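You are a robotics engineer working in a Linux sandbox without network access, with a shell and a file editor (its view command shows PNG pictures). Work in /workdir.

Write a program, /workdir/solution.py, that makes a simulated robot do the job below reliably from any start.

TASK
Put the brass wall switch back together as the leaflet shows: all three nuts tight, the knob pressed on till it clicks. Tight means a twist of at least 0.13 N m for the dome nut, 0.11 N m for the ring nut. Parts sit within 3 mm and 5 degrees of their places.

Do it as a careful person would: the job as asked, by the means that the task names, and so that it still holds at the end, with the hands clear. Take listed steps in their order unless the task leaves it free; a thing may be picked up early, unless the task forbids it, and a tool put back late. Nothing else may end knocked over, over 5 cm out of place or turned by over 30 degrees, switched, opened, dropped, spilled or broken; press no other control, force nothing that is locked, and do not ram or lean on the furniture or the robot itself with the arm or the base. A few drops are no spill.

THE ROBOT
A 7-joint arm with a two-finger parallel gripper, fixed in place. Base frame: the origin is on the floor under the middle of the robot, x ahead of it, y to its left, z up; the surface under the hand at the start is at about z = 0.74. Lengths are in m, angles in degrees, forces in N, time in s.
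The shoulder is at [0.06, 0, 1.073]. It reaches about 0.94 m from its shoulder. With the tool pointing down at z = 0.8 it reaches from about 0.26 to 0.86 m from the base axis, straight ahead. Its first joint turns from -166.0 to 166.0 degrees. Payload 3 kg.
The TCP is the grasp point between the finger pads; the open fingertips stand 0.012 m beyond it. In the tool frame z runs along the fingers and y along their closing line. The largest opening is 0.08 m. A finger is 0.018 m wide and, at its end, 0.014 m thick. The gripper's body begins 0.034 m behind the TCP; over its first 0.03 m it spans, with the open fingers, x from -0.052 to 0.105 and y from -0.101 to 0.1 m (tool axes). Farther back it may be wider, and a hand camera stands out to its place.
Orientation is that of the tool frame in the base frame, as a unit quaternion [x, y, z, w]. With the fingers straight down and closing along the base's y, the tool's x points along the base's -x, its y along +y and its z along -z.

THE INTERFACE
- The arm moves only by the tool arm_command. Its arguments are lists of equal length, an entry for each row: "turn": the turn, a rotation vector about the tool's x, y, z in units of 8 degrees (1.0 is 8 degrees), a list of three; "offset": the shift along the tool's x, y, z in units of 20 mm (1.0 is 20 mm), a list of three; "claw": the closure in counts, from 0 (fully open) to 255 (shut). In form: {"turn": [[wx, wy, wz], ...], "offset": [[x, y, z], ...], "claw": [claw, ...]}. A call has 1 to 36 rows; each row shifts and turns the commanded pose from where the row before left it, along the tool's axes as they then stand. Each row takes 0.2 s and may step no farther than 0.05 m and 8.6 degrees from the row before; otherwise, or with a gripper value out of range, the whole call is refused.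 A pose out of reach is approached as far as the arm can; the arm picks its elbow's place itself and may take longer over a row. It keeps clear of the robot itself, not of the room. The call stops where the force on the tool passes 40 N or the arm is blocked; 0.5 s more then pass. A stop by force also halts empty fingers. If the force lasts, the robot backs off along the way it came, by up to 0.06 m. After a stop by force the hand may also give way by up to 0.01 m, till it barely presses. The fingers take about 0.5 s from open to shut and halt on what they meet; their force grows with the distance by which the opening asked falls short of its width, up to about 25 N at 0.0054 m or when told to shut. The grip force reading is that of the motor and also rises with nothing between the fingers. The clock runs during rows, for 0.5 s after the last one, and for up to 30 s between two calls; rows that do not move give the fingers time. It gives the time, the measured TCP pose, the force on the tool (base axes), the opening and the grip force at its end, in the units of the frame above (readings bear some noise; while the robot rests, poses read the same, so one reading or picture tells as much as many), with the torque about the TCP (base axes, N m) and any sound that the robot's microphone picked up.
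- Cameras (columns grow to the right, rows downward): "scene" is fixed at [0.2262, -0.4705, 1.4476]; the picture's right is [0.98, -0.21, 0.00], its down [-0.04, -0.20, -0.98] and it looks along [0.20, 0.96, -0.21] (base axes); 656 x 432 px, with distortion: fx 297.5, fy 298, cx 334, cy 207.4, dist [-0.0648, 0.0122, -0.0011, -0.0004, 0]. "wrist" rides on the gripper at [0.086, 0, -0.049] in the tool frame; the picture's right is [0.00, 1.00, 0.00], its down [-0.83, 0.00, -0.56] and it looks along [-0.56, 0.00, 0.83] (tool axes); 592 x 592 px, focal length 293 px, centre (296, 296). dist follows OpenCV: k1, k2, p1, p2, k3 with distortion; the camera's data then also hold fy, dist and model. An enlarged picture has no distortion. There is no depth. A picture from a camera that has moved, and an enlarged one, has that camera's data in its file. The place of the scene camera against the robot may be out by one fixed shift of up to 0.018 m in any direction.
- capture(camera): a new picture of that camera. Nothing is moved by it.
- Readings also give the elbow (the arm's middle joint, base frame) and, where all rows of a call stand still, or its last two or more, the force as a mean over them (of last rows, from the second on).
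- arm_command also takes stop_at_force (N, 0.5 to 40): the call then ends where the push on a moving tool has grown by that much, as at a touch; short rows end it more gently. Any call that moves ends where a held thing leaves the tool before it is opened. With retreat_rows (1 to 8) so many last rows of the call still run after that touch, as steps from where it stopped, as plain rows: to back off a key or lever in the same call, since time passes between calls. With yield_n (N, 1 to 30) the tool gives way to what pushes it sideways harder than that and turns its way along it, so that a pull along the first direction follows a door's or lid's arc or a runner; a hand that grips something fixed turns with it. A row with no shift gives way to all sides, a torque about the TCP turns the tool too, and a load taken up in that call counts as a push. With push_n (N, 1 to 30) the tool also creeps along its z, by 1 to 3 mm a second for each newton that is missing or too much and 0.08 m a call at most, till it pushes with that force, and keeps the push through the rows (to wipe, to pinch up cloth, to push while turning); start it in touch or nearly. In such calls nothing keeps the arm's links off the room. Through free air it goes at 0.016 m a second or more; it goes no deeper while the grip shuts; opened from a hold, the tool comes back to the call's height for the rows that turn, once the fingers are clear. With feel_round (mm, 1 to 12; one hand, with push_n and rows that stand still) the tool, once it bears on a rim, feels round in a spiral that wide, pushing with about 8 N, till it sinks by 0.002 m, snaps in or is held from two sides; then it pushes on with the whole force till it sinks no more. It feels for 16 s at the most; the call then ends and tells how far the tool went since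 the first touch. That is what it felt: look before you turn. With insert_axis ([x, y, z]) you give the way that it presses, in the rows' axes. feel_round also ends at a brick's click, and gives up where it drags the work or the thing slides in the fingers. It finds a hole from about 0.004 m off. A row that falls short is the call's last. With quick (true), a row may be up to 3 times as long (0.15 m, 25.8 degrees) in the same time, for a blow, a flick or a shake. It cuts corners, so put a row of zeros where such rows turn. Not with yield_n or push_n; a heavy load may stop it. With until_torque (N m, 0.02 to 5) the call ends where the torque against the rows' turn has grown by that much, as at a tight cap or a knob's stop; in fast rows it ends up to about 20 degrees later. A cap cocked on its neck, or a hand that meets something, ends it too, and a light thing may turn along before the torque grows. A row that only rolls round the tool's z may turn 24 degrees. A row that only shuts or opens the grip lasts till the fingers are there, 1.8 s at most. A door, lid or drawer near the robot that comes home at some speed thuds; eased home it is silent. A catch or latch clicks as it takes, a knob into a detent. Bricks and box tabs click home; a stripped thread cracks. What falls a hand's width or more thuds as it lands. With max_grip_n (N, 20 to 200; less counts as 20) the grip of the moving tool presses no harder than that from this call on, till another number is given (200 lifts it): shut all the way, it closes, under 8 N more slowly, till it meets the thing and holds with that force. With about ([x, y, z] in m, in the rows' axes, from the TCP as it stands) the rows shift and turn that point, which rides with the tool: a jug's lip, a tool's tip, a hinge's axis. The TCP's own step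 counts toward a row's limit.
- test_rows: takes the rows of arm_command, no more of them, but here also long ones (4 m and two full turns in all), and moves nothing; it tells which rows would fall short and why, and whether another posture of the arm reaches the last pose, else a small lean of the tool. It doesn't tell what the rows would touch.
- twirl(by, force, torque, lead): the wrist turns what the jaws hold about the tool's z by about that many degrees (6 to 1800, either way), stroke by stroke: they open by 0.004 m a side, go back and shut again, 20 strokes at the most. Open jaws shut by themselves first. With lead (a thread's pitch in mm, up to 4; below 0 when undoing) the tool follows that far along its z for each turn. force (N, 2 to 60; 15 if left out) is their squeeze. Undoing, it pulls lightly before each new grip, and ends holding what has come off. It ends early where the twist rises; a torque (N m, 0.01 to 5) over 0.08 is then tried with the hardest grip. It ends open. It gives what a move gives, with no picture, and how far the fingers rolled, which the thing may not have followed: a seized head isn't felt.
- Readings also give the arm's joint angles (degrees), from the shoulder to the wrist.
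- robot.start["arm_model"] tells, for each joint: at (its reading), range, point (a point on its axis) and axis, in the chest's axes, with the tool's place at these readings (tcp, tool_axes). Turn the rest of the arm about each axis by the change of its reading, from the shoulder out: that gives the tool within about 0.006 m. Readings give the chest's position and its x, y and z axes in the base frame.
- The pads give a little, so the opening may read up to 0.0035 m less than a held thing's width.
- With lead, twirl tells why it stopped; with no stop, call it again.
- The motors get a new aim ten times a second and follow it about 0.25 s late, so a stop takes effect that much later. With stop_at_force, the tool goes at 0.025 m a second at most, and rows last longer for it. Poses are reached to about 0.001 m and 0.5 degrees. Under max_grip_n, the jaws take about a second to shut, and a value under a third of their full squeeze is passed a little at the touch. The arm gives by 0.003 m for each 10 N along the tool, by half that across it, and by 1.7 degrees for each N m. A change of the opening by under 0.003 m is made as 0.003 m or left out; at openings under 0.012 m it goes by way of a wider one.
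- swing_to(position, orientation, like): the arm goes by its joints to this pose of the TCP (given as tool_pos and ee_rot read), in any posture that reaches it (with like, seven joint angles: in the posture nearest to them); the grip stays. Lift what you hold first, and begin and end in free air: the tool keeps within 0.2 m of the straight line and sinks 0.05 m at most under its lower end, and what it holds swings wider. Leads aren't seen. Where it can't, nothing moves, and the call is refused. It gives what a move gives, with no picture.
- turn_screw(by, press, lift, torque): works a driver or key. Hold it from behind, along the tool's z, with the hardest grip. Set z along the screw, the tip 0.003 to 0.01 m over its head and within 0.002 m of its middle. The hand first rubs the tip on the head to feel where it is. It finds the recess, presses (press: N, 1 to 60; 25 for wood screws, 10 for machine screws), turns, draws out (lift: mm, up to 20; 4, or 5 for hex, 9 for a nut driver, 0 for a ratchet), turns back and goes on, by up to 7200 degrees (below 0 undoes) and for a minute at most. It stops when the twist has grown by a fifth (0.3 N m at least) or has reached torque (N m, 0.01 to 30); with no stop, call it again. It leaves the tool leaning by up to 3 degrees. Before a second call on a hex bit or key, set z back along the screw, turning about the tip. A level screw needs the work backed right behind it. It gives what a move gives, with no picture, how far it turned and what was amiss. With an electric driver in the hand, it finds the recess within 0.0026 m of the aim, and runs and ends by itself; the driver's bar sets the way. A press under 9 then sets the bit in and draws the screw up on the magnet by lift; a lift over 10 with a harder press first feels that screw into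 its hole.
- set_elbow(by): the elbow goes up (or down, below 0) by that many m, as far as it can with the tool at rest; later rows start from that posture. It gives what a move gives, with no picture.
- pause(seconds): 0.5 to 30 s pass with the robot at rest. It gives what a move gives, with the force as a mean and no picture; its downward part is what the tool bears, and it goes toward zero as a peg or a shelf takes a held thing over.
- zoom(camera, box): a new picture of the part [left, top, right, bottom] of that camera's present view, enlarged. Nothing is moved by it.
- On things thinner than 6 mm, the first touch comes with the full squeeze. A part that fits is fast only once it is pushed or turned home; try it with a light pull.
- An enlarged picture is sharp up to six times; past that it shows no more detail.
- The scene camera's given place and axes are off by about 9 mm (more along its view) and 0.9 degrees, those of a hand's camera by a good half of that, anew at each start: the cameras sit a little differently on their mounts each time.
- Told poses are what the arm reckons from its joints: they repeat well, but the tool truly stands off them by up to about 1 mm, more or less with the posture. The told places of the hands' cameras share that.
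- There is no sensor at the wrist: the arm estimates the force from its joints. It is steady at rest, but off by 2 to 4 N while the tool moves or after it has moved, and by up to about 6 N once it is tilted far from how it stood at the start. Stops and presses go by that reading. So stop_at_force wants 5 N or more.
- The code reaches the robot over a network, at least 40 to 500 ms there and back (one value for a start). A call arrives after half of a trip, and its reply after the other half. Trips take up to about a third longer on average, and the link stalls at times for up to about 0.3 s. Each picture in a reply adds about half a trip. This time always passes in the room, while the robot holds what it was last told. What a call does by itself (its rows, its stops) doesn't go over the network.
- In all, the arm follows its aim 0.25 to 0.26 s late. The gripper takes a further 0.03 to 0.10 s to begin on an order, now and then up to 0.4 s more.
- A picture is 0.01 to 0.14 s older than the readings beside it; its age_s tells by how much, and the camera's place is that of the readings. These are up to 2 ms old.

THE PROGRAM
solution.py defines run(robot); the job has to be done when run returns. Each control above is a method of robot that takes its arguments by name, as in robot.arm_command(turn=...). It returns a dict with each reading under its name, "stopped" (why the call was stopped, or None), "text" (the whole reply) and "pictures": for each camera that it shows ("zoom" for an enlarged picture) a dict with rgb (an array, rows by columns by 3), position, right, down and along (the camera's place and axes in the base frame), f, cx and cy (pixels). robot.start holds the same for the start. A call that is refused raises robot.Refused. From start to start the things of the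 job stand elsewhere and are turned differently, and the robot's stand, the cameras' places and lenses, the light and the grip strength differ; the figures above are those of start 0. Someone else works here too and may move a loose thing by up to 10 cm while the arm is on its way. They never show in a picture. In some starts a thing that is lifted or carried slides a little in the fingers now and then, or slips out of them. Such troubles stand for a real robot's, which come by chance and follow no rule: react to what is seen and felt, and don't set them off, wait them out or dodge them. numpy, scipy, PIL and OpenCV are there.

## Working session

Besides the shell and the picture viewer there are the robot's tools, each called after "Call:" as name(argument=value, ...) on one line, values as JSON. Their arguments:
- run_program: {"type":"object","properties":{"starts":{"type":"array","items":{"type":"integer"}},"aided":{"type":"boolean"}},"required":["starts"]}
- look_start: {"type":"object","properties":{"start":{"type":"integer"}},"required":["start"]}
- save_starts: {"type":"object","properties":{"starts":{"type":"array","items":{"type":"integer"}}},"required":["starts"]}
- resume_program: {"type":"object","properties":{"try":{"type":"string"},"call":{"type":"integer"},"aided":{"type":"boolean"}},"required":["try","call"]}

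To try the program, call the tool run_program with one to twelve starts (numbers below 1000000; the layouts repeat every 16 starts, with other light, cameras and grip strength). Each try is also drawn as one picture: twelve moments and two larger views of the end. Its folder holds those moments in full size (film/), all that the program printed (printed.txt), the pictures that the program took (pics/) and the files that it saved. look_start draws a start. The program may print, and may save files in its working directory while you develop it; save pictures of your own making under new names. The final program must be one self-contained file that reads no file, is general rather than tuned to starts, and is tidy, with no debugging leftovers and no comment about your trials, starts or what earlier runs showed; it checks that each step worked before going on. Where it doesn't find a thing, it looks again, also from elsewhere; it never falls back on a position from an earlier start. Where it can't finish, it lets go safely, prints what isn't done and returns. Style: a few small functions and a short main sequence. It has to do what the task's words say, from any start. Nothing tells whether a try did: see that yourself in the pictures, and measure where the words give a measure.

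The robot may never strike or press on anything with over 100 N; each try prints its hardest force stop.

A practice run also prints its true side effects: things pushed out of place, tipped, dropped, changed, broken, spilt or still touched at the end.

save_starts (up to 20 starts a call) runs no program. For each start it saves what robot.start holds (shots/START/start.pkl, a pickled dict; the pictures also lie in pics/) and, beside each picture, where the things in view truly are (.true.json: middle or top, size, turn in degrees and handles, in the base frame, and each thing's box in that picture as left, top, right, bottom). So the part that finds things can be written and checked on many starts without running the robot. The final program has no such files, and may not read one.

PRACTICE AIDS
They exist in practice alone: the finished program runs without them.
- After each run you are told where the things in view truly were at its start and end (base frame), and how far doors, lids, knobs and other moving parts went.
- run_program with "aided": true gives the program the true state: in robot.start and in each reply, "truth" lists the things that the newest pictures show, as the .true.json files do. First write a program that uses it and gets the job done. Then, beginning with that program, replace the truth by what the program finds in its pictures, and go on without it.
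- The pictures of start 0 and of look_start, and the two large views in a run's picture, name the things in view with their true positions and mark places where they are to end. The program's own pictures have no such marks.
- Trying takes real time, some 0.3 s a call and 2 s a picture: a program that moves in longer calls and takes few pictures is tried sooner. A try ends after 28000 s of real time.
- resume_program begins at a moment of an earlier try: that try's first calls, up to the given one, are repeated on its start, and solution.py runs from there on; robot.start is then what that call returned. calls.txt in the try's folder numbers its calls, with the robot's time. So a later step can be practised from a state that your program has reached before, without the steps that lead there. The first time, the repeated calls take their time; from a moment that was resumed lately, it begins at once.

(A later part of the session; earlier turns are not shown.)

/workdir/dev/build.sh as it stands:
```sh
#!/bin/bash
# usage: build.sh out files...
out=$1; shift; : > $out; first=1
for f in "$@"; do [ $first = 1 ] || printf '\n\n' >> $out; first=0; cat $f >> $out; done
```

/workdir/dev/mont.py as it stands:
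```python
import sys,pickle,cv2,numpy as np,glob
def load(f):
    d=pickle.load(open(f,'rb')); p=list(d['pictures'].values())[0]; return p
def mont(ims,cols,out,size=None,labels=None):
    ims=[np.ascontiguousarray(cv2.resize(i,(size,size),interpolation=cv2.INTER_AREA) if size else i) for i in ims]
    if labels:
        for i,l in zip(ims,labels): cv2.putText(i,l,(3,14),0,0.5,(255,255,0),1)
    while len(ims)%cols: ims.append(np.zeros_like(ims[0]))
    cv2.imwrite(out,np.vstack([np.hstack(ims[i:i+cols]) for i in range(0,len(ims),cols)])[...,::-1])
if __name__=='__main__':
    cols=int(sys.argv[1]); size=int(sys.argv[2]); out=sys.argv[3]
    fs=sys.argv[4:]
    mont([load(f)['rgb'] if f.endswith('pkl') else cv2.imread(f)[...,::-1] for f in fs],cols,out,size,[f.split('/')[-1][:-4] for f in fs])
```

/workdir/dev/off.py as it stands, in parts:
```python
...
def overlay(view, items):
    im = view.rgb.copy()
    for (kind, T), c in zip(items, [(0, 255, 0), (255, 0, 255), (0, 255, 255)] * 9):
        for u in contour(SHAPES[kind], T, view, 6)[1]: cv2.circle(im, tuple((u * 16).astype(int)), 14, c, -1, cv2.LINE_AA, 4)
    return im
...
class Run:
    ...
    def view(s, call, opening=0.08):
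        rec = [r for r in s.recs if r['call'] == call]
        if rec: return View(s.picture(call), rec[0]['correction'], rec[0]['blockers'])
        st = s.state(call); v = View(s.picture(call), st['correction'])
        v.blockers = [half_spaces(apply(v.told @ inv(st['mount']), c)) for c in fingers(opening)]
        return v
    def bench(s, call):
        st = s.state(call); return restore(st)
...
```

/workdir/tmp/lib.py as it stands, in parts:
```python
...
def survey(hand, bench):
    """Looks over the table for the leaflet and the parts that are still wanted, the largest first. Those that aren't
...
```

```bash
cd /workdir; cat src/70_fitting* src/90_main* dev/helper.py; cat dev/x10.py; cat dev/off.py
```

```text
OVER = 88 * MM
FULL_TURN = (186, -94)
SHORT_STROKE = 50
NUT_OPENING = 23.5 * MM


def holding_at(hand, seat):
    """The tool's pose that has the load on its seat, turned as suits the wrist."""
    kind = hand.load.kind
    angles = range(0, 360, 2) if kind in ROUND else [0] if kind == "plate" else [0, 180]
    tools = [seat @ turn(z=angle) @ inv(hand.load.pose) for angle in angles]
    return min(tools, key=lambda tool: abs(yaw(tool) - azimuth(tool) - (FULL_TURN[0] if kind in PITCH else 90)))


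def line_up(hand, bench, step):
    """Brings the load over its seat and looks at it and at its guide; gives the seat as it is seen from there."""
    seat, guide = step.rest(bench.box), next(thing for thing in bench.fixed if thing.kind == step.guide)
    travel(hand, bench, holding_at(hand, raised(seat, bench.table + OVER)))
    check_load(hand, bench)
    held = Thing(hand.load.kind, hand.pose @ hand.load.pose)
    view = hand.look(guide.crate(2), solids_of(thing for thing in bench.fixed + [held] if thing is not guide))
    pose, share = settle(guide.shape, guide.pose, [view], (1, 1, 0.2, 0.05, 0.05, 0.3), 1.2 * MM)
    log("refit", guide.kind, round(share, 2), step_between(guide.pose, pose), truth(guide.kind, pose)); draw(view, [(guide.kind, pose)], "refit")  # DEV
    pose = pose if share > 0.3 else guide.pose
    if step.guide == "box" or step.guide == "grid":
        return upright(pose @ turn(z=180 * (abs(wrap(heading(pose) - heading(seat))) > 90)), seat[2, 3]) @ shift(step.x * MM)
    return upright(pose, seat[2, 3])


def is_home(hand, seat):
    return (hand.pose @ hand.load.pose)[2, 3] < seat[2, 3] + 1.3 * MM


def bring_home(hand, bench, step):
    """Lowers the load onto its seat, and feels round where it bears on an edge."""
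    for _ in range(3):
        seat = line_up(hand, bench, step)
        goal, hand.heard = holding_at(hand, seat), ""
        hand.move(raised(goal, hand.aim[2, 3]))
        hand.move(shift(z=bench.table + (step.entry + 4) * MM - seat[2, 3]) @ goal, 0.003, stop_at_force=8)
        hand.move(shift(z=-3 * MM) @ goal, 0.0012, stop_at_force=5 if step.kind in ROUND else 7)
        log("lower", step_between(goal, hand.pose), hand.reply["wrist_force"], bool(hand.reply["stopped"]))  # DEV
        for _ in range(2):
            if not is_home(hand, seat):
                hand.rows([np.zeros(6)] * 10, push_n=8, feel_round=3)
                hand.aim = hand.pose
                log("felt", step_between(goal, hand.pose), hand.heard, truth(step.kind, hand.pose @ hand.load.pose))  # DEV
        if is_home(hand, seat):
            return
    raise Setback(f"the {step.kind} wouldn't go onto its seat")


def start_thread(hand):
    """Gives the held nut its first turn."""
    nut, sweep = shift(*(hand.aim @ hand.load.pose)[:3, 3]), np.ptp(FULL_TURN)
    sink = PITCH[hand.load.kind] * sweep / 360 + 0.5 * MM
    poses = [nut @ shift(z=-sink * share) @ turn(z=-sweep * share) @ inv(nut) @ hand.aim for share in np.linspace(0, 1, 36)]
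    hand.rows([step_between(*pair) for pair in zip(poses, poses[1:])])
    hand.aim = hand.pose
    log("started", hand.reply["wrist_force"], hand.reply["stopped"] or "", truth(hand.load.kind, hand.pose @ hand.load.pose))  # DEV


def put_on(hand, bench, step):
    fetch(hand, bench, step.kind)
    bring_home(hand, bench, step)
    if step.kind in PITCH:
        start_thread(hand)
    pose = hand.pose @ hand.load.pose
    bench.seated[step] = Thing(step.kind, upright(pose, max(pose[2, 3], step.seat(bench.box)[2, 3])))
    let_go(hand, bench)


def inspect(hand, bench, step, most):
    """Looks at a part on the box from two sides, brings its pose up to date and tells how high over its seat it
    stands. If it stands higher than it may, or aside, it counts as loose again."""
    part, seat, roll = bench.seated[step], step.seat(bench.box), yaw(hand.aim) - azimuth(hand.aim)
    views = [hand.look(part.crate(6 if part.kind in STRIPS else 20), solids_of(bench.others(part)))]
    hand.move(tool_at(hand.aim, roll + (90 if roll < 45 else -90)))
    views.append(hand.look(part.crate(6 if part.kind in STRIPS else 20), solids_of(bench.others(part))))
    part.pose, share = settle(part.shape, part.pose, views, (1, 1, 2) + ((0.01,) * 3 if part.kind in ROUND else (2,) * 3), 2 * MM)
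    log("inspect", part.kind, round(share, 2), step_between(seat, part.pose), truth(part.kind, part.pose)); draw(views[1], [(part.kind, part.pose)], "inspect")  # DEV
    off = (part.pose - seat)[:3, 3]
    if share < 0.33 or norm(off[:2]) > 3.5 * MM or off[2] > most or tilt(part.pose) > 4:
        del bench.seated[step]
        raise Setback(f"the {part.kind} isn't seen in its place")
    return off[2]


def strokes(hand, start, sweep, count):
    """Turns a nut stroke by stroke, from a pose of the tool through an angle."""
    rows = int(np.ceil(sweep / 23.5))
    forth, rest = [(0, 0, 0, 0, 0, sweep / rows)] * rows, [np.zeros(6)]
    for pose in (raised(start, hand.aim[2, 3]), start):
        hand.move(pose)
    for number in range(count):
        back = list(-np.array(forth)) + rest if number else []
        if not hand.rows(back + rest + forth + 2 * rest, [NUT_OPENING] * len(back) + [0] * (rows + 2) + [NUT_OPENING]):
            raise Setback("the hand was stopped in turning a nut")
    hand.aim = start @ turn(z=sweep)


def run_down(hand, bench, step):
    """Runs a nut nearly down by long strokes, with the fingertips over the switches."""
    nut, sink = bench.seated[step], PITCH[step.kind] * np.ptp(FULL_TURN) / 360
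    for _ in range(5):
        hand.move(raised(hand.aim, bench.table + 0.11))
        left = inspect(hand, bench, step, 0.012) - (2 if step.kind == "ring" else 0.6) * MM
        count = min(round(left / sink), 4)
        if count < 1:
            return
        tips = max(nut.pose[2, 3] + 1.5 * MM, bench.table + 0.0708)
        strokes(hand, tool_at(raised(nut.pose, tips + TIPS), FULL_TURN[0]), np.ptp(FULL_TURN), count)
        nut.pose = shift(z=-count * sink) @ nut.pose


def tighten(hand, bench, step):
    """Runs a nut down, turns it by short strokes between the switches till it holds the twist, and nips it up."""
    nut, seat = bench.seated[step], step.seat(bench.box)
    travel(hand, bench, tool_at(raised(seat, bench.table + 0.11), FULL_TURN[1]))
    hand.grip(NUT_OPENING)
    run_down(hand, bench, step)
    roll = wrap(heading(bench.box) + 180 - azimuth(seat)) + SHORT_STROKE / 2
    start = tool_at(raised(nut.pose, seat[2, 3] + 2 * MM + TIPS), roll)
    hand.move(raised(start, hand.aim[2, 3]))

    def holds_against(times):
        hand.move(start, 0.01)
        return hand.twirl(SHORT_STROKE, PITCH[step.kind], times * TWIST[step.kind])

    tight = any(holds_against(1.1) for _ in range(24))
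    log("tight", tight, truth(nut.kind, nut.pose))  # DEV
    holds_against(1.5)
    log("nipped", hand.reply["stopped"], hand.reply["fingers rolled"], truth(nut.kind, nut.pose))  # DEV
    let_go(hand, bench)
    nut.pose = raised(nut.pose, seat[2, 3])
    inspect(hand, bench, step, 2.5 * MM)
    if not tight:
        raise Setback(f"the {step.kind} nut doesn't get tight")


def press_on(hand, bench, step):
    """Presses the knob's top with the shut fingers till it clicks."""
    knob = bench.seated[step]
    top = tool_at(raised(knob.pose, knob.points[:, 2].max() + TIPS), 90)
    travel(hand, bench, raised(top, bench.table + HOVER))
    hand.grip(0)
    hand.move(shift(z=0.01) @ top, 0.01)
    hand.move(shift(z=-0.004) @ top, 0.0012, stop_at_force=6)
    for force in (15, 23, 30):
        if "snap" not in hand.heard:
            hand.rows([np.zeros(6)] * 15, push_n=force)
    log("pressed", step_between(top, hand.pose), hand.reply["wrist_force"], hand.heard)  # DEV
    hand.aim, knob.pose = hand.pose, raised(knob.pose, step.seat(bench.box)[2, 3])
    hand.move(raised(top, bench.table + HOVER + 0.01), 0.005)
    hand.grip(OPEN)
    inspect(hand, bench, step, 2.5 * MM)
    if "snap" not in hand.heard:
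        raise Setback("the knob didn't click")
def free_hand(hand, bench):
    """Puts down what is held, if need be right where the hand is, and draws up."""
    hand.aim = hand.pose
    with suppress(Setback):
        if hand.load:
            set_down(hand, bench)
    with suppress(Setback):
        if hand.load:
            hand.move(raised(hand.aim, bench.table + TIPS), 0.003, stop_at_force=6)
    let_go(hand, bench)


def assemble(hand, bench):
    """Takes up the work where it stands."""
    survey(hand, bench)
    clear_the_way(hand, bench)
    for step in STEPS[len(bench.done):]:
        log("=====", step.kind); keep(hand, bench)  # DEV
        if step not in bench.seated:
            put_on(hand, bench, step)
        if step.kind in PITCH:
            tighten(hand, bench, step)
        elif step.kind == "knob":
            press_on(hand, bench, step)
        else:
            inspect(hand, bench, step, 2.5 * MM)
        bench.done.append(step)


def run(robot):
    hand, bench = Hand(robot), None
    for _ in range(12):
        try:
            bench = bench or calibrate(hand)
            assemble(hand, bench)
            break
        except (Setback, robot.Refused) as trouble:
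            print("Setback:", trouble)
            log("SETBACK", trouble); bench and keep(hand, bench)  # DEV
            if bench:
                free_hand(hand, bench)
    hand.move(raised(hand.aim, TABLE + 0.25))
    left = [step.kind for step in STEPS[len(bench.done) if bench else 0:]]
    print("Not done: " + ", ".join(left) if left else "The switch is together.")
import pickle, time, traceback
np.set_printoptions(precision=1, suppress=True, linewidth=200, legacy='1.25')
DEVSTATE = dict(calls=0, last={}, t0=time.time(), n=0)
NAMES = dict(grid='switch grid', rocker='rocker switch', dimmer='dimmer module', lamp='pilot lamp', plate='brass cover plate', dome='dome nut', ring='ring nut', knob='dimmer knob')
KNOWN = {'stopped', 'text', 'clock', 'tool_pos', 'ee_rot', 'wrist_force', 'mean force', 'torque', 'grip_width', 'gripper_force', 'joint angles', 'elbow', "joints allow a turn about the tool's z of", 'chest position', 'chest axes', 'truth', 'pictures', 'arm_model'}


def log(*a):
    with open('log.txt', 'a') as f:
        print(DEVSTATE['calls'], '%.0f' % DEVSTATE['last'].get('clock', 0), *[round(float(x), 4) if isinstance(x, float) else x for x in a], file=f)


def draw(view, items, tag):
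    im = view.rgb.copy()
    for kind, T in items:
        for u in contour(SHAPES[kind], T, view, 7)[1]: cv2.circle(im, tuple((u * 16).astype(int)), 14, (0, 255, 0), -1, cv2.LINE_AA, 4)
    cv2.imwrite('%04d_%s_%s.jpg' % (DEVSTATE['calls'], tag, items[0][0]), im[..., ::-1], [1, 88])
    with open('views.pkl', 'ab') as f:
        pickle.dump(dict(call=DEVSTATE['calls'], tag=tag, items=items, correction=view.correction, blockers=view.blockers, last={k: v for k, v in DEVSTATE['last'].items() if k in ('tool_pos', 'ee_rot', 'grip_width', 'truth')}), f)


def stash(name, views, **more):
    packed = [dict(png=cv2.imencode('.png', v.rgb)[1], told=v.told, correction=v.correction, blockers=v.blockers, f=v.focal, centre=v.centre) for v in views]
    pickle.dump(dict(views=packed, truth=DEVSTATE['last'].get('truth'), **more), open('%s_%04d.pkl' % (name, DEVSTATE['calls']), 'wb'))


def truth(kind, pose):
    c = [t for t in DEVSTATE['last'].get('truth', []) if t['name'] == NAMES.get(kind)]
    if not c: return ''
    t = min(c, key=lambda t: norm(np.array(t['centre']) - pose[:3, 3]))
    mid = apply(pose, [0, 0, SHAPES[kind].points[:, 2].max() / 2])
    return 'T%s y%.0f t%s' % ((np.array(t['centre']) - mid) * 1000, t['yaw'], t['tilt'])


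def note_truth(bench):
    DEVSTATE['box'] = bench.box
    seen = DEVSTATE.setdefault('odd', set())
    for t in DEVSTATE['last'].get('truth', []):
        if t['name'] in NAMES.values():
            p = apply(inv(bench.box), np.array(t['centre'])) * 1000
            key = (t['name'], tuple(t['centre']))
            if key not in seen and DEVSTATE.get('slips'): log('AFTER', t['name'], p, 'yaw', t['yaw'], 'tilt', t['tilt'], t['foot_top_z'])
            seen.add(key)
    DEVSTATE['box'] = bench.box


def keep(hand, bench):
    state = dict(correction=hand.correction, mount=hand.mount, aim=hand.aim, asked=hand.asked, box=bench.box, load=hand.load and (hand.load.kind, hand.load.pose),
                 fixed=[(t.kind, t.pose) for t in bench.fixed], loose=[(t.kind, t.pose) for t in bench.loose],
                 handled=bench.handled, done=len(bench.done), f=DEVSTATE['f'])
    pickle.dump(state, open('state_%04d.pkl' % DEVSTATE['calls'], 'wb'))


class Spy:
    def __init__(self, robot):
        self.robot, self.start, self.Refused = robot, robot.start, robot.Refused
        DEVSTATE['last'] = robot.start
        DEVSTATE['f'] = robot.start.get('pictures', {}).get('wrist', {}).get('f')

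    def __getattr__(self, name):
        def call(**kw):
            r = getattr(self.robot, name)(**kw)
            DEVSTATE['calls'] += 1; DEVSTATE['last'] = {**DEVSTATE['last'], **r}
            extra = {k: v for k, v in r.items() if k not in KNOWN and 'times;' not in k and not k.startswith('stopped')}
            [extra.pop(k, 0) for k in ('the tool went since the first touch', 'fingers rolled', 'strokes', 'stops so far')]
            if extra: log('EXTRA', extra)
            if r.get('stopped') and 'changed by as much' not in r['stopped'] and 'torque' not in r['stopped'] and 'sank and bears' not in r['stopped']: log('STOPPED', r['stopped'], r.get('wrist_force'))
            if 'left the tool' in (r.get('stopped') or '') or 'thud' in str(r.get('heard')):
                DEVSTATE['slips'] = 1
                log('SLIP at', apply(inv(DEVSTATE['box']), np.array(r['tool_pos'])) * 1000)
            return r
        return call


real_run = run


def run(robot):
    try:
        real_run(Spy(robot))
    except Exception:
        log(traceback.format_exc()); print(traceback.format_exc()[-600:])


def restore(st):
    b = Bench(st['box']); things = [Thing(*t) for t in st['fixed']]
    b.standing = [t for t in things if t.kind in ('box', 'leaflet')]
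    b.seated = dict(zip(STEPS, [t for t in things if t.kind not in ('box', 'leaflet')]))
    b.loose = [Thing(*t) for t in st['loose']]; b.handled = st.get('handled', set()); b.done = STEPS[:st.get('done', len(b.seated))]
    return b
true_travel, RNG, DROPPED = travel, None, set()


def travel(hand, bench, goal):
    n = len(bench.done)
    if hand.load and n not in DROPPED and hand.load.kind == STEPS[n].kind and norm((goal - STEPS[n].seat(bench.box))[:2, 3]) < 0.04:
        DROPPED.add(n)
        if RNG.random() < (0.35 if hand.load.kind in STRIPS else 0.65):
            poses = path(raised(hand.aim, goal[2, 3]), goal, 0.01)
            pose = poses[int(RNG.uniform(0.05, 1) * len(poses))]
            lean = RNG.choice([0, 25]) * (hand.load.kind not in STRIPS)
            true_travel(hand, bench, within_reach(shift(z=0.005) @ pose @ turn(y=lean), 0.005))
            log("DROP", hand.load.kind, apply(inv(bench.box), hand.pose[:3, 3]) * 1000, lean)
            DEVSTATE['slips'] = 1
            hand.load = None
            hand.rows([(3, 0, 0, 0, 0, 0)] * 3, [hand.opening + 0.008] * 3)
            raise Setback("dropped")
    true_travel(hand, bench, goal)


def tighten(hand, bench, step):
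    nut, seat = bench.seated[step], step.seat(bench.box)
    travel(hand, bench, tool_at(raised(seat, bench.table + 0.11), FULL_TURN[1]))
    hand.grip(NUT_OPENING)
    if step.kind == "ring":
        run_down(hand, bench, step)
    let_go(hand, bench)


def real_run(robot):
    global RNG
    RNG = np.random.default_rng(int(robot.start["pictures"]["wrist"]["rgb"].sum()))
    hand, bench, tries = Hand(robot), None, {}
    while True:
        try:
            bench = bench or calibrate(hand)
            assemble(hand, bench)
            break
        except (Setback, robot.Refused) as trouble:
            log("SETBACK", trouble); bench and keep(hand, bench)
            n = len(bench.done) if bench else -1
            tries[n] = tries.get(n, 0) + 1
            if tries[n] > 4:
                print("GAVE UP", n, trouble); break
            if bench:
                free_hand(hand, bench)
    print(tries)
import subprocess, glob, json, pickle, sys, os, time
subprocess.run('cd /workdir && dev/build.sh tmp/lib.py src/[0-9]*', shell=True)
exec(open('/workdir/tmp/lib.py').read())
np.set_printoptions(precision=1, suppress=True, linewidth=200, legacy='1.25')
VERBOSE = [True]
def log(*a):
    if VERBOSE[0]: print(*[round(float(x), 3) if isinstance(x, float) else x for x in a])
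def draw(*a): pass
def truth(*a): return ''
def keep(*a): pass
def overlay(view, items):
    im = view.rgb.copy()
    for (kind, T), c in zip(items, [(0, 255, 0), (255, 0, 255), (0, 255, 255)] * 9):
        for u in contour(SHAPES[kind], T, view, 6)[1]: cv2.circle(im, tuple((u * 16).astype(int)), 14, c, -1, cv2.LINE_AA, 4)
    return im
def stash(*a, **k): pass
def unstash(f):
    d = pickle.load(open(f, 'rb')); vs = []
    for p in d['views']:
        T = p['told']
        vs.append(View(dict(rgb=cv2.imdecode(p['png'], 1), position=T[:3, 3], right=T[:3, 0], down=T[:3, 1], along=T[:3, 2], f=p['f'], cx=p['centre'][0] + .5, cy=p['centre'][1] + .5), p['correction'], p['blockers']))
    d['views'] = vs
    return d
class Run:
    def __init__(s, name):
        s.dir = '/workdir/runs/' + name
        zooms = [int(l.split()[0]) for l in open(s.dir + '/calls.txt') if l.strip().endswith('zoom')]
        s.files = dict(zip(zooms, sorted(glob.glob(s.dir + '/pics/*_zoom.png'), key=lambda f: int(os.path.basename(f).split('_')[0]))))
        s.states = {int(f[-8:-4]): pickle.load(open(f, 'rb')) for f in sorted(glob.glob(s.dir + '/state_*.pkl'))}
        s.recs = []
        if os.path.exists(s.dir + '/views.pkl'):
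            f = open(s.dir + '/views.pkl', 'rb')
            while f.peek(1): s.recs.append(pickle.load(f))
    def state(s, call):
        return s.states[max([c for c in s.states if c <= call] or [min(s.states)])]
    def picture(s, call):
        p = json.load(open(s.files[call][:-3] + 'json')); p['rgb'] = cv2.imread(s.files[call])[..., ::-1].copy(); return p
    def view(s, call, opening=0.08):
        rec = [r for r in s.recs if r['call'] == call]
        if rec: return View(s.picture(call), rec[0]['correction'], rec[0]['blockers'])
        st = s.state(call); v = View(s.picture(call), st['correction'])
        v.blockers = [half_spaces(apply(v.told @ inv(st['mount']), c)) for c in fingers(opening)]
        return v
    def bench(s, call):
        st = s.state(call); return restore(st)
_h = open('/workdir/dev/helper.py').read(); exec(_h[_h.index('def restore'):])
sys.path.insert(0, '/workdir/dev')
from mont import mont
```

```bash
cd /workdir; for s in 36 42; do echo == $s; grep -nE "survey|leaflet|examine|SETBACK|DROP" runs/034_start$s/log.txt | cut -c1-170 | head -30; done; ls dev; cat dev/t18.py
```

```text
== 36
9:39 86 leaflet [  0.1 143.9   0. ] 0.99
10:39 86 survey grid 0.96 0.29 T[ 0.1  0.3 -0.1] y137 t0
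11:39 86 survey plate 0.9 0.29 T[ 0.2 -0.3 -0.1] y138 t0
12:39 86 survey rocker 0.7 0.5 T[0.8 0.  0.2] y-61 t0
13:39 86 survey rocker 0.7 0.41 T[-0.1  0.1  0.2] y9 t0
14:39 86 survey lamp 0.94 0.54 T[ 0.6 -0.8  0.7] y70 t0
15:39 86 survey dimmer 0.88 0.42 T[0.3 0.  0.4] y-141 t0
16:39 86 survey knob 0.95 0.68 T[-0.5 -0.6 -0.1] y-20 t0
17:39 86 survey dome 0.89 0.5 T[ 0.2 -0.8 -0.6] y-114 t0
18:39 86 survey dome 0.83 0.49 T[ 0.3  0.3 -0.6] y-87 t0
19:39 86 survey ring 0.66 0.32 T[ 0.1 -0.1 -0.1] y-107 t0
37:71 185 DROP rocker [-259.8  -99.4  127.1] 25
40:72 187 SETBACK dropped
43:87 216 leaflet [  0.1 143.8  -0. ] 0.89
44:87 216 survey plate 0.91 0.28 T[ 0.1 -0.3 -0.1] y138 t0
45:87 216 survey lamp 0.95 0.48 T[ 0.6 -0.6  0.7] y70 t0
46:87 216 survey dimmer 0.84 0.42 T[0.1 0.2 0.4] y-141 t0
47:87 216 survey knob 0.96 0.69 T[-0.3 -0.5 -0.1] y-20 t0
48:87 216 survey dome 0.89 0.51 T[ 0.1 -0.8 -0.6] y-114 t0
49:87 216 survey dome 0.79 0.49 T[ 0.2  0.5 -0.6] y-87 t0
50:87 216 survey ring 0.69 0.32 T[ 0.1 -0.1 -0.1] y-107 t0
51:95 250 examine rocker 0.63 [-261.6 -109.4   10.2] 83 T[ 0.8 -0.1  0.3] y-64 t82
52:102 284 examine rocker 0.35 [-179.1  144.2   32. ] 65 T[-258.8 -114.   -27.1] y-64 t82
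53:109 319 examine rocker 0.31 [180.4 165.8   7.2] 16 T[-253.9 -223.5   -6.3] y9 t0
54:116 353 examine rocker 0.4 [-152.7  140.2   28.3] 67 T[-274.9  -92.9  -22.7] y-64 t82
55:123 388 examine rocker 0.31 [125.6 177.   11.6] 115 T[-214.8 -261.7   15.3] y9 t0
56:130 422 examine rocker 0.37 [ 67.3 109.4  18.1] 111 T[-150.  -279.4    7.6] y9 t0
57:137 455 examine rocker 0.29 [ 61.8 113.4  10. ] 83 T[-149.7 -287.     6.5] y9 t0
58:144 486 examine rocker 0.56 [ 7.9 44.4 10.4] 86 T[ -56.2 -280.5    7.2] y9 t0
59:151 533 examine rocker 0.45 [-48.7  44.3  30.8] 136 T[-268.9   45.3   -4.4] y-64 t82
== 42
13:43 119 leaflet [  0.3 143.4  -0. ] 0.86
14:43 119 survey grid 0.95 0.28 T[-0.5  0.4 -0.4] y-49 t0
15:43 119 survey plate 0.86 0.34 T[-0.5 -0.4 -0.4] y137 t0
16:43 119 survey rocker 0.8 0.39 T[ 0.6  0.7 -0.1] y-158 t0
17:43 119 survey rocker 0.2 0.46 T[-393.8   58.8   -0.2] y-158 t0
18:43 119 survey lamp 0.84 0.39 T[0.3 0.5 0.4] y-144 t0
19:43 119 survey dimmer 0.88 0.49 T[0.4 0.2 0.1] y9 t0
20:43 119 survey knob 0.91 0.75 T[ 0.2 -0.2 -0.4] y152 t0
21:43 119 survey dome 0.86 0.55 T[ 0.7  0.3 -0.9] y25 t0
22:43 119 survey dome 0.81 0.52 T[ 0.7 -0.2 -0.9] y38 t0
23:43 119 survey ring 0.56 0.49 T[179.9 -69.3  -0.4] y-111 t0
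24:50 156 examine rocker 0.31 [179.7 176.9  14.2] 119 T[-404.7   41.1   13.5] y-158 t0
25:57 189 examine rocker 0.23 [124.2 108.7   8. ] 80 T[-341.8   25.3    7.2] y-158 t0
26:64 224 examine rocker 0.29 [-157.3  139.6   31.7] 51 T[-164.3 -190.   -24.9] y-158 t0
27:71 260 examine rocker 0.24 [ 91.2 151.2  59.1] 174 T[-333.7  -15.2  -21.9] y-158 t0
28:78 295 examine rocker 0.19 [ 39.7 119.2  10.3] 137 T[-285.3  -38.    22.1] y-158 t0
29:85 331 examine rocker 0.22 [ 21.3 107.9  12.3] 97 T[-268.6  -47.     8.7] y-158 t0
30:92 366 examine rocker 0.35 [61.4 -0.1 72.1] 137 T[-198.    79.4  -39.7] y-158 t0
31:99 415 examine rocker 0.35 [-73.3  22.5  10.1] 39 T[-138.6  -46.1   -6.1] y-158 t0
32:106 463 examine rocker 0.35 [99.1 -7.1 59. ] 165 T[-226.2  106.4  -22.4] y-158 t0
39:117 519 DROP grid [-65.3   9.6 107.7] 0
40:118 521 SETBACK dropped
42:133 552 leaflet [  0.3 143.5   0.1] 0.88
43:133 552 survey grid 0 0 0
44:133 552 survey plate 0.89 0.34 T[-0.6 -0.3 -0.4] y137 t0
45:133 552 survey rocker 0.82 0.4 T[ 0.7  0.8 -0.1] y-158 t0
46:133 552 survey rocker 0.69 0.36 T[ 0.5  0.4 -0.1] y86 t0
47:133 552 survey lamp 0.84 0.39 T[0.4 0.5 0.4] y-144 t0
48:133 552 survey dimmer 0.86 0.49 T[0.5 0.2 0.1] y9 t0
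49:133 552 survey knob 0.94 0.75 T[ 0.2 -0.1 -0.4] y152 t0
build.sh
c1.py
c2.py
cal0.py
e1.py
e2.py
e3.py
e4.py
e5.py
e6.py
e7.py
e8.py
e9.py
ed.py
geo.py
helper.py
layouts.py
lib0.py
lib1.py
mont.py
off.py
resume.py
stat.py
sum.sh
t1.py
t10.py
t11.py
t12.py
t13.py
t14.py
t15.py
t16.py
t17.py
t18.py
t2.py
t3.py
t4.py
t5.py
t6.py
t7.py
t8.py
t9.py
truth.py
x1.py
x10.py
x2.py
x3.py
x4.py
x4run.py
x6.py
x7.py
x8.py
x9.py
"""How often is there no grasp for a part fallen at random round the box?"""
exec(open('/workdir/dev/off.py').read())
b = Run('031_start27').bench(102)
d = [p for p in b.loose if p.kind == 'dimmer'][0]
t=time.time(); g, m = best_grasp(d, b.others(), b.table); print(g and g.note, m, time.time()-t)
rng = np.random.default_rng(0)
for name in ('031_start27', '031_start19', '031_start21', '031_start12'):
    b = Run(name).bench(0); out = []
    for n in range(60):
        kind = rng.choice(['rocker', 'dimmer', 'lamp', 'dome', 'ring', 'knob'])
        done = b.finished()[:1 if kind not in ROUND else 6]
        lies = [(0, 0)] + LIES[kind]
        while True:
            x, y = rng.uniform(-.2, .2), rng.uniform(-.13, .13)
            part = Thing(kind, b.box @ shift(x, y) @ turn(z=rng.uniform(0, 360)) @ lay(SHAPES[kind], lies[rng.integers(len(lies))]))
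            loc = apply(inv(b.box), part.points)
            if (abs(loc[:, :2]) > (0.111, 0.051)).any(1).all() and loc[:, 1].max() < 0.143: break
        g, m = best_grasp(part, b.standing + done, b.table)
        out.append('none' if g is None else 'rough' if g.note[0] == 'rough' else 'ok')
        if g is None: print('  ', kind, round(x * 1000), round(y * 1000), round(tilt(part.pose)))
    print(name, {k: out.count(k) for k in set(out)})
```

```bash
cd /workdir; cat > dev/t19.py <<'EOF'
"""Shows the colour map of a kind for a survey."""
exec(open('/workdir/dev/off.py').read())
r = Run('034_start42')
calls = [c for c in sorted(r.files) if c <= 43][-6:]
print(calls)
views = [r.view(c) for c in calls]
b = r.bench(130)
ims = []
for v in views:
    ims.append(overlay(v, [(t.kind, t.pose) for t in b.standing]))
cv2.imwrite('/workdir/tmp/a.jpg', np.vstack([np.hstack(ims[:3]), np.hstack(ims[3:])])[..., ::-1])
EOF
python dev/t19.py
```

```text
[33, 35, 37, 39, 41, 43]
```

View /workdir/tmp/a.jpg

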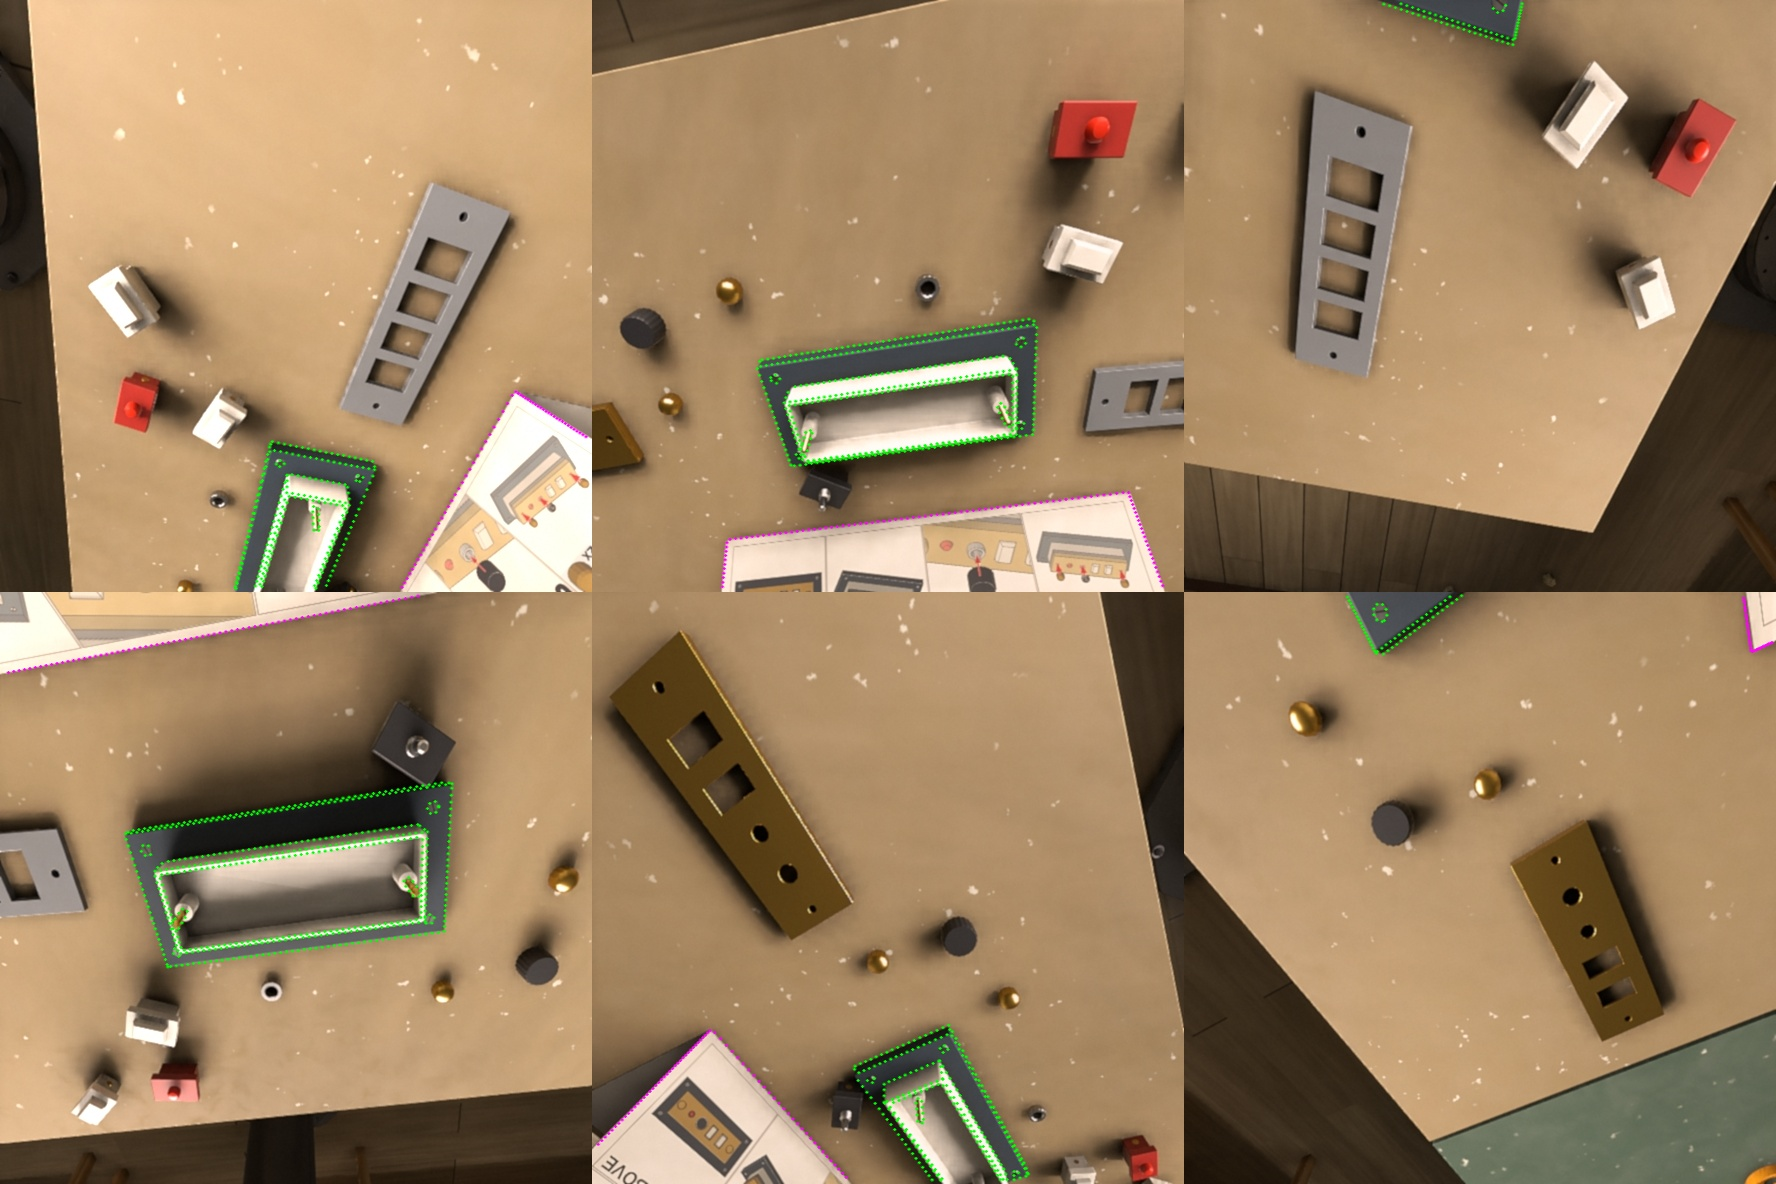

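```bash
cd /workdir; for f in t14 t15 t16 t17; do echo "### $f"; head -c 1500 dev/$f.py; echo; done; ls runs/034_start42 | grep -v jpg | head -30; ls shots | head -40; nproc
```

```text
### t14
exec(open('/workdir/dev/off.py').read())
VERBOSE[0]=False
files=[f for a in sys.argv[1:] for f in sorted(glob.glob(a))]
ims=[];labels=[]
for f in files:
    d=unstash(f); kind=d['kind']; t=d['t']; views=d['views']
    if t['centre'][2]<0.7: continue
    t0=time.time()
    things=[Thing(*x) for x in d['fixed']+d['loose']]; g=Ground(things,d['box'][2,3]); shape=SHAPES[kind]
    span=(0.05 if d['over'] else 0.02)+(0.02 if kind in STRIPS else 0)
    poses=list(rough_poses(kind,d['place'],span,views,g))
    for v in views: v.blockers=v.blockers+solids_of(things)
    out=[]; poses+=[prop_up(shape,p,views) for p in poses]
    for p in poses:
        p,share=settle(shape,p,views,(3,3,3,8,8,0.01 if kind in ROUND else 8),2*MM)
        pts=apply(p,shape.points); gap=(pts[:,2]-g.under(pts)).min()*1000
        n=sum(len(contour(shape,p,v)[0]) for v in views)
        err=norm(apply(p,[0,0,shape.points[:,2].max()/2])-t['centre'])*1000
        out.append((share,tilt(p),gap,n,err,p))
    b=max(out,key=lambda o:o[0]-0.1*min(max(o[2]-1.5,0),3))
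    ok=abs(b[1]-t['tilt'])<6 and b[4]<3
    print('OK ' if ok else 'BAD',f[9:17],f[-8:-4],kind,int(d['over']),t['tilt'],'%.0fs'%(time.time()-t0),' | '.join('%.2f t%.0f g%.1f n%d e%.1f'%o[:5] for o in sorted(out,key=lambda o:-o[0])[:3]))
    if not ok: ims+= [overlay(v,[(kind,b[5])]) for v in views[:2]]; labels+=[kind+f[-8:-4]]*2
if ims: mont(ims[:16],4,'tmp/a.png',380,labels)

### t15
exec(open('/workdir/dev/off.py').read())
exec(open('/workdir/dev/layouts.py').read())
boxes=pickle.load(open('/workdir/tmp/boxes.pkl','rb'))
class FH:
    pass
for s in range(16):
    t0=time.time()
    B=boxes[s]; B=B if isinstance(B,np.ndarray) else B[0]
    b=Bench(upright(B,0.74)); L=layout(s)
    b.standing.append(Thing('leaflet',L[-1][1]@shift(y=-0.069)))
    b.loose=[Thing(*x) for x in L[:-1]]
    out=[]
    def pick_up(hand,bench,part):
        g,m=best_grasp(part,bench.others(),bench.table)
        if g is None: raise Setback('no grasp '+part.kind)
        out.append('%s%s%.0f'%(part.kind,'' if g.direct and m>17 else g.note,m)); bench.loose.remove(part)
        hand.load=Thing(part.kind,inv(g.tool)); hand.pose=part.pose@g.tool; hand.opening=g.width
        return g.direct
    def set_down(hand,bench):
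        p=free_place(hand,bench); part=Thing(hand.load.kind,p@landing(hand)@hand.load.pose); assert bench.stands(part),(tilt(part.pose),part.pose[2,3])
        bench.loose.append(part); out.append('>%s'%step_between(bench.box,p)[:2].round())
    h=FH()
    try:
        clear_the_way(h,b); out.append('||')
        for st in STEPS:
            fetch(h,b,st.kind); b.seated[st]=Thing(st.kind,st.seat(b.box))
    except Setback as e: out.append('FAIL %s'%e)
    print(s,'%.0fs'%(time.time()-t0),' '.join(out))

### t16
exec(open('/workdir/dev/off.py').read())
def scaled(run, rec, k):
    p = run.picture(rec['call']); n = int(len(p['rgb']) * k); k = n / len(p['rgb'])
    p['rgb'] = cv2.resize(p['rgb'], (n, n), interpolation=cv2.INTER_AREA); p['f'] *= k; p['cx'] *= k; p['cy'] *= k
    return View(p, rec['correction'], rec['blockers'])
res = {}
for s in range(12):
    run = Run('027_start%d' % s)
    for rec in run.recs:
        kind, pose = rec['items'][0]
        if rec['tag'] == 'inspect' and kind in ROUND:
            for k in (1, 0.7, 0.5):
                res.setdefault((kind, k), []).append(settle(SHAPES[kind], pose, [scaled(run, rec, k)], (1, 1, 2, .01, .01, .01), 2 * MM)[1] * 0 + support(SHAPES[kind], pose, scaled(run, rec, k)))
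        if rec['tag'] == 'refit' and kind == 'dimmer':
            for k in (1, 0.7):
                for z in (65, 72):
                    res.setdefault(('absent ring', k), []).append(settle(SHAPES['ring'], upright(pose, pose[2, 3] + (z - 31) * MM), [scaled(run, rec, k)], (1, 1, 2, .01, .01, .01), 2 * MM)[1])
for k, v in res.items(): print(k, len(v), np.percentile(v, [0, 10, 50, 90, 100]) * 100)

### t17
exec(open('/workdir/dev/off.py').read())
b = Run('031_start12').bench(0)
things = b.standing + b.finished()[:6]
print(b.box[:3,3], [(t.kind, step_between(b.box, t.pose)) for t in b.standing])
d = Thing('dome', b.box @ shift(0.037, 0.067))
out = []
for g in rough_grasps(d):
    tool, blocks = d.pose @ g.tool, hand_blocks(g.opening)
    cl = [(round(clearance(tool, blocks, t.points)*1000,1), t.kind) for t in things]
    out.append((min(slack(tool)*1000, min(cl)[0], (lowest(tool, blocks)-b.table)*1000), g.note, round(slack(tool)*1000), sorted(cl)[:2]))
for o in sorted(out, reverse=True)[:8]: print(o)

calls.txt
examine_0050.pkl
examine_0057.pkl
examine_0064.pkl
examine_0071.pkl
examine_0078.pkl
examine_0085.pkl
examine_0092.pkl
examine_0099.pkl
examine_0106.pkl
examine_0140.pkl
examine_0209.pkl
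examine_0216.pkl
examine_0223.pkl
examine_0230.pkl
examine_0237.pkl
examine_0244.pkl
examine_0251.pkl
examine_0258.pkl
examine_0265.pkl
examine_0272.pkl
examine_0279.pkl
examine_0286.pkl
examine_0293.pkl
examine_0300.pkl
examine_0307.pkl
examine_0314.pkl
examine_0321.pkl
examine_0328.pkl
examine_0350.pkl
0
1
10
11
12
13
14
15
2
3
4
5
6
7
8
9
2
```

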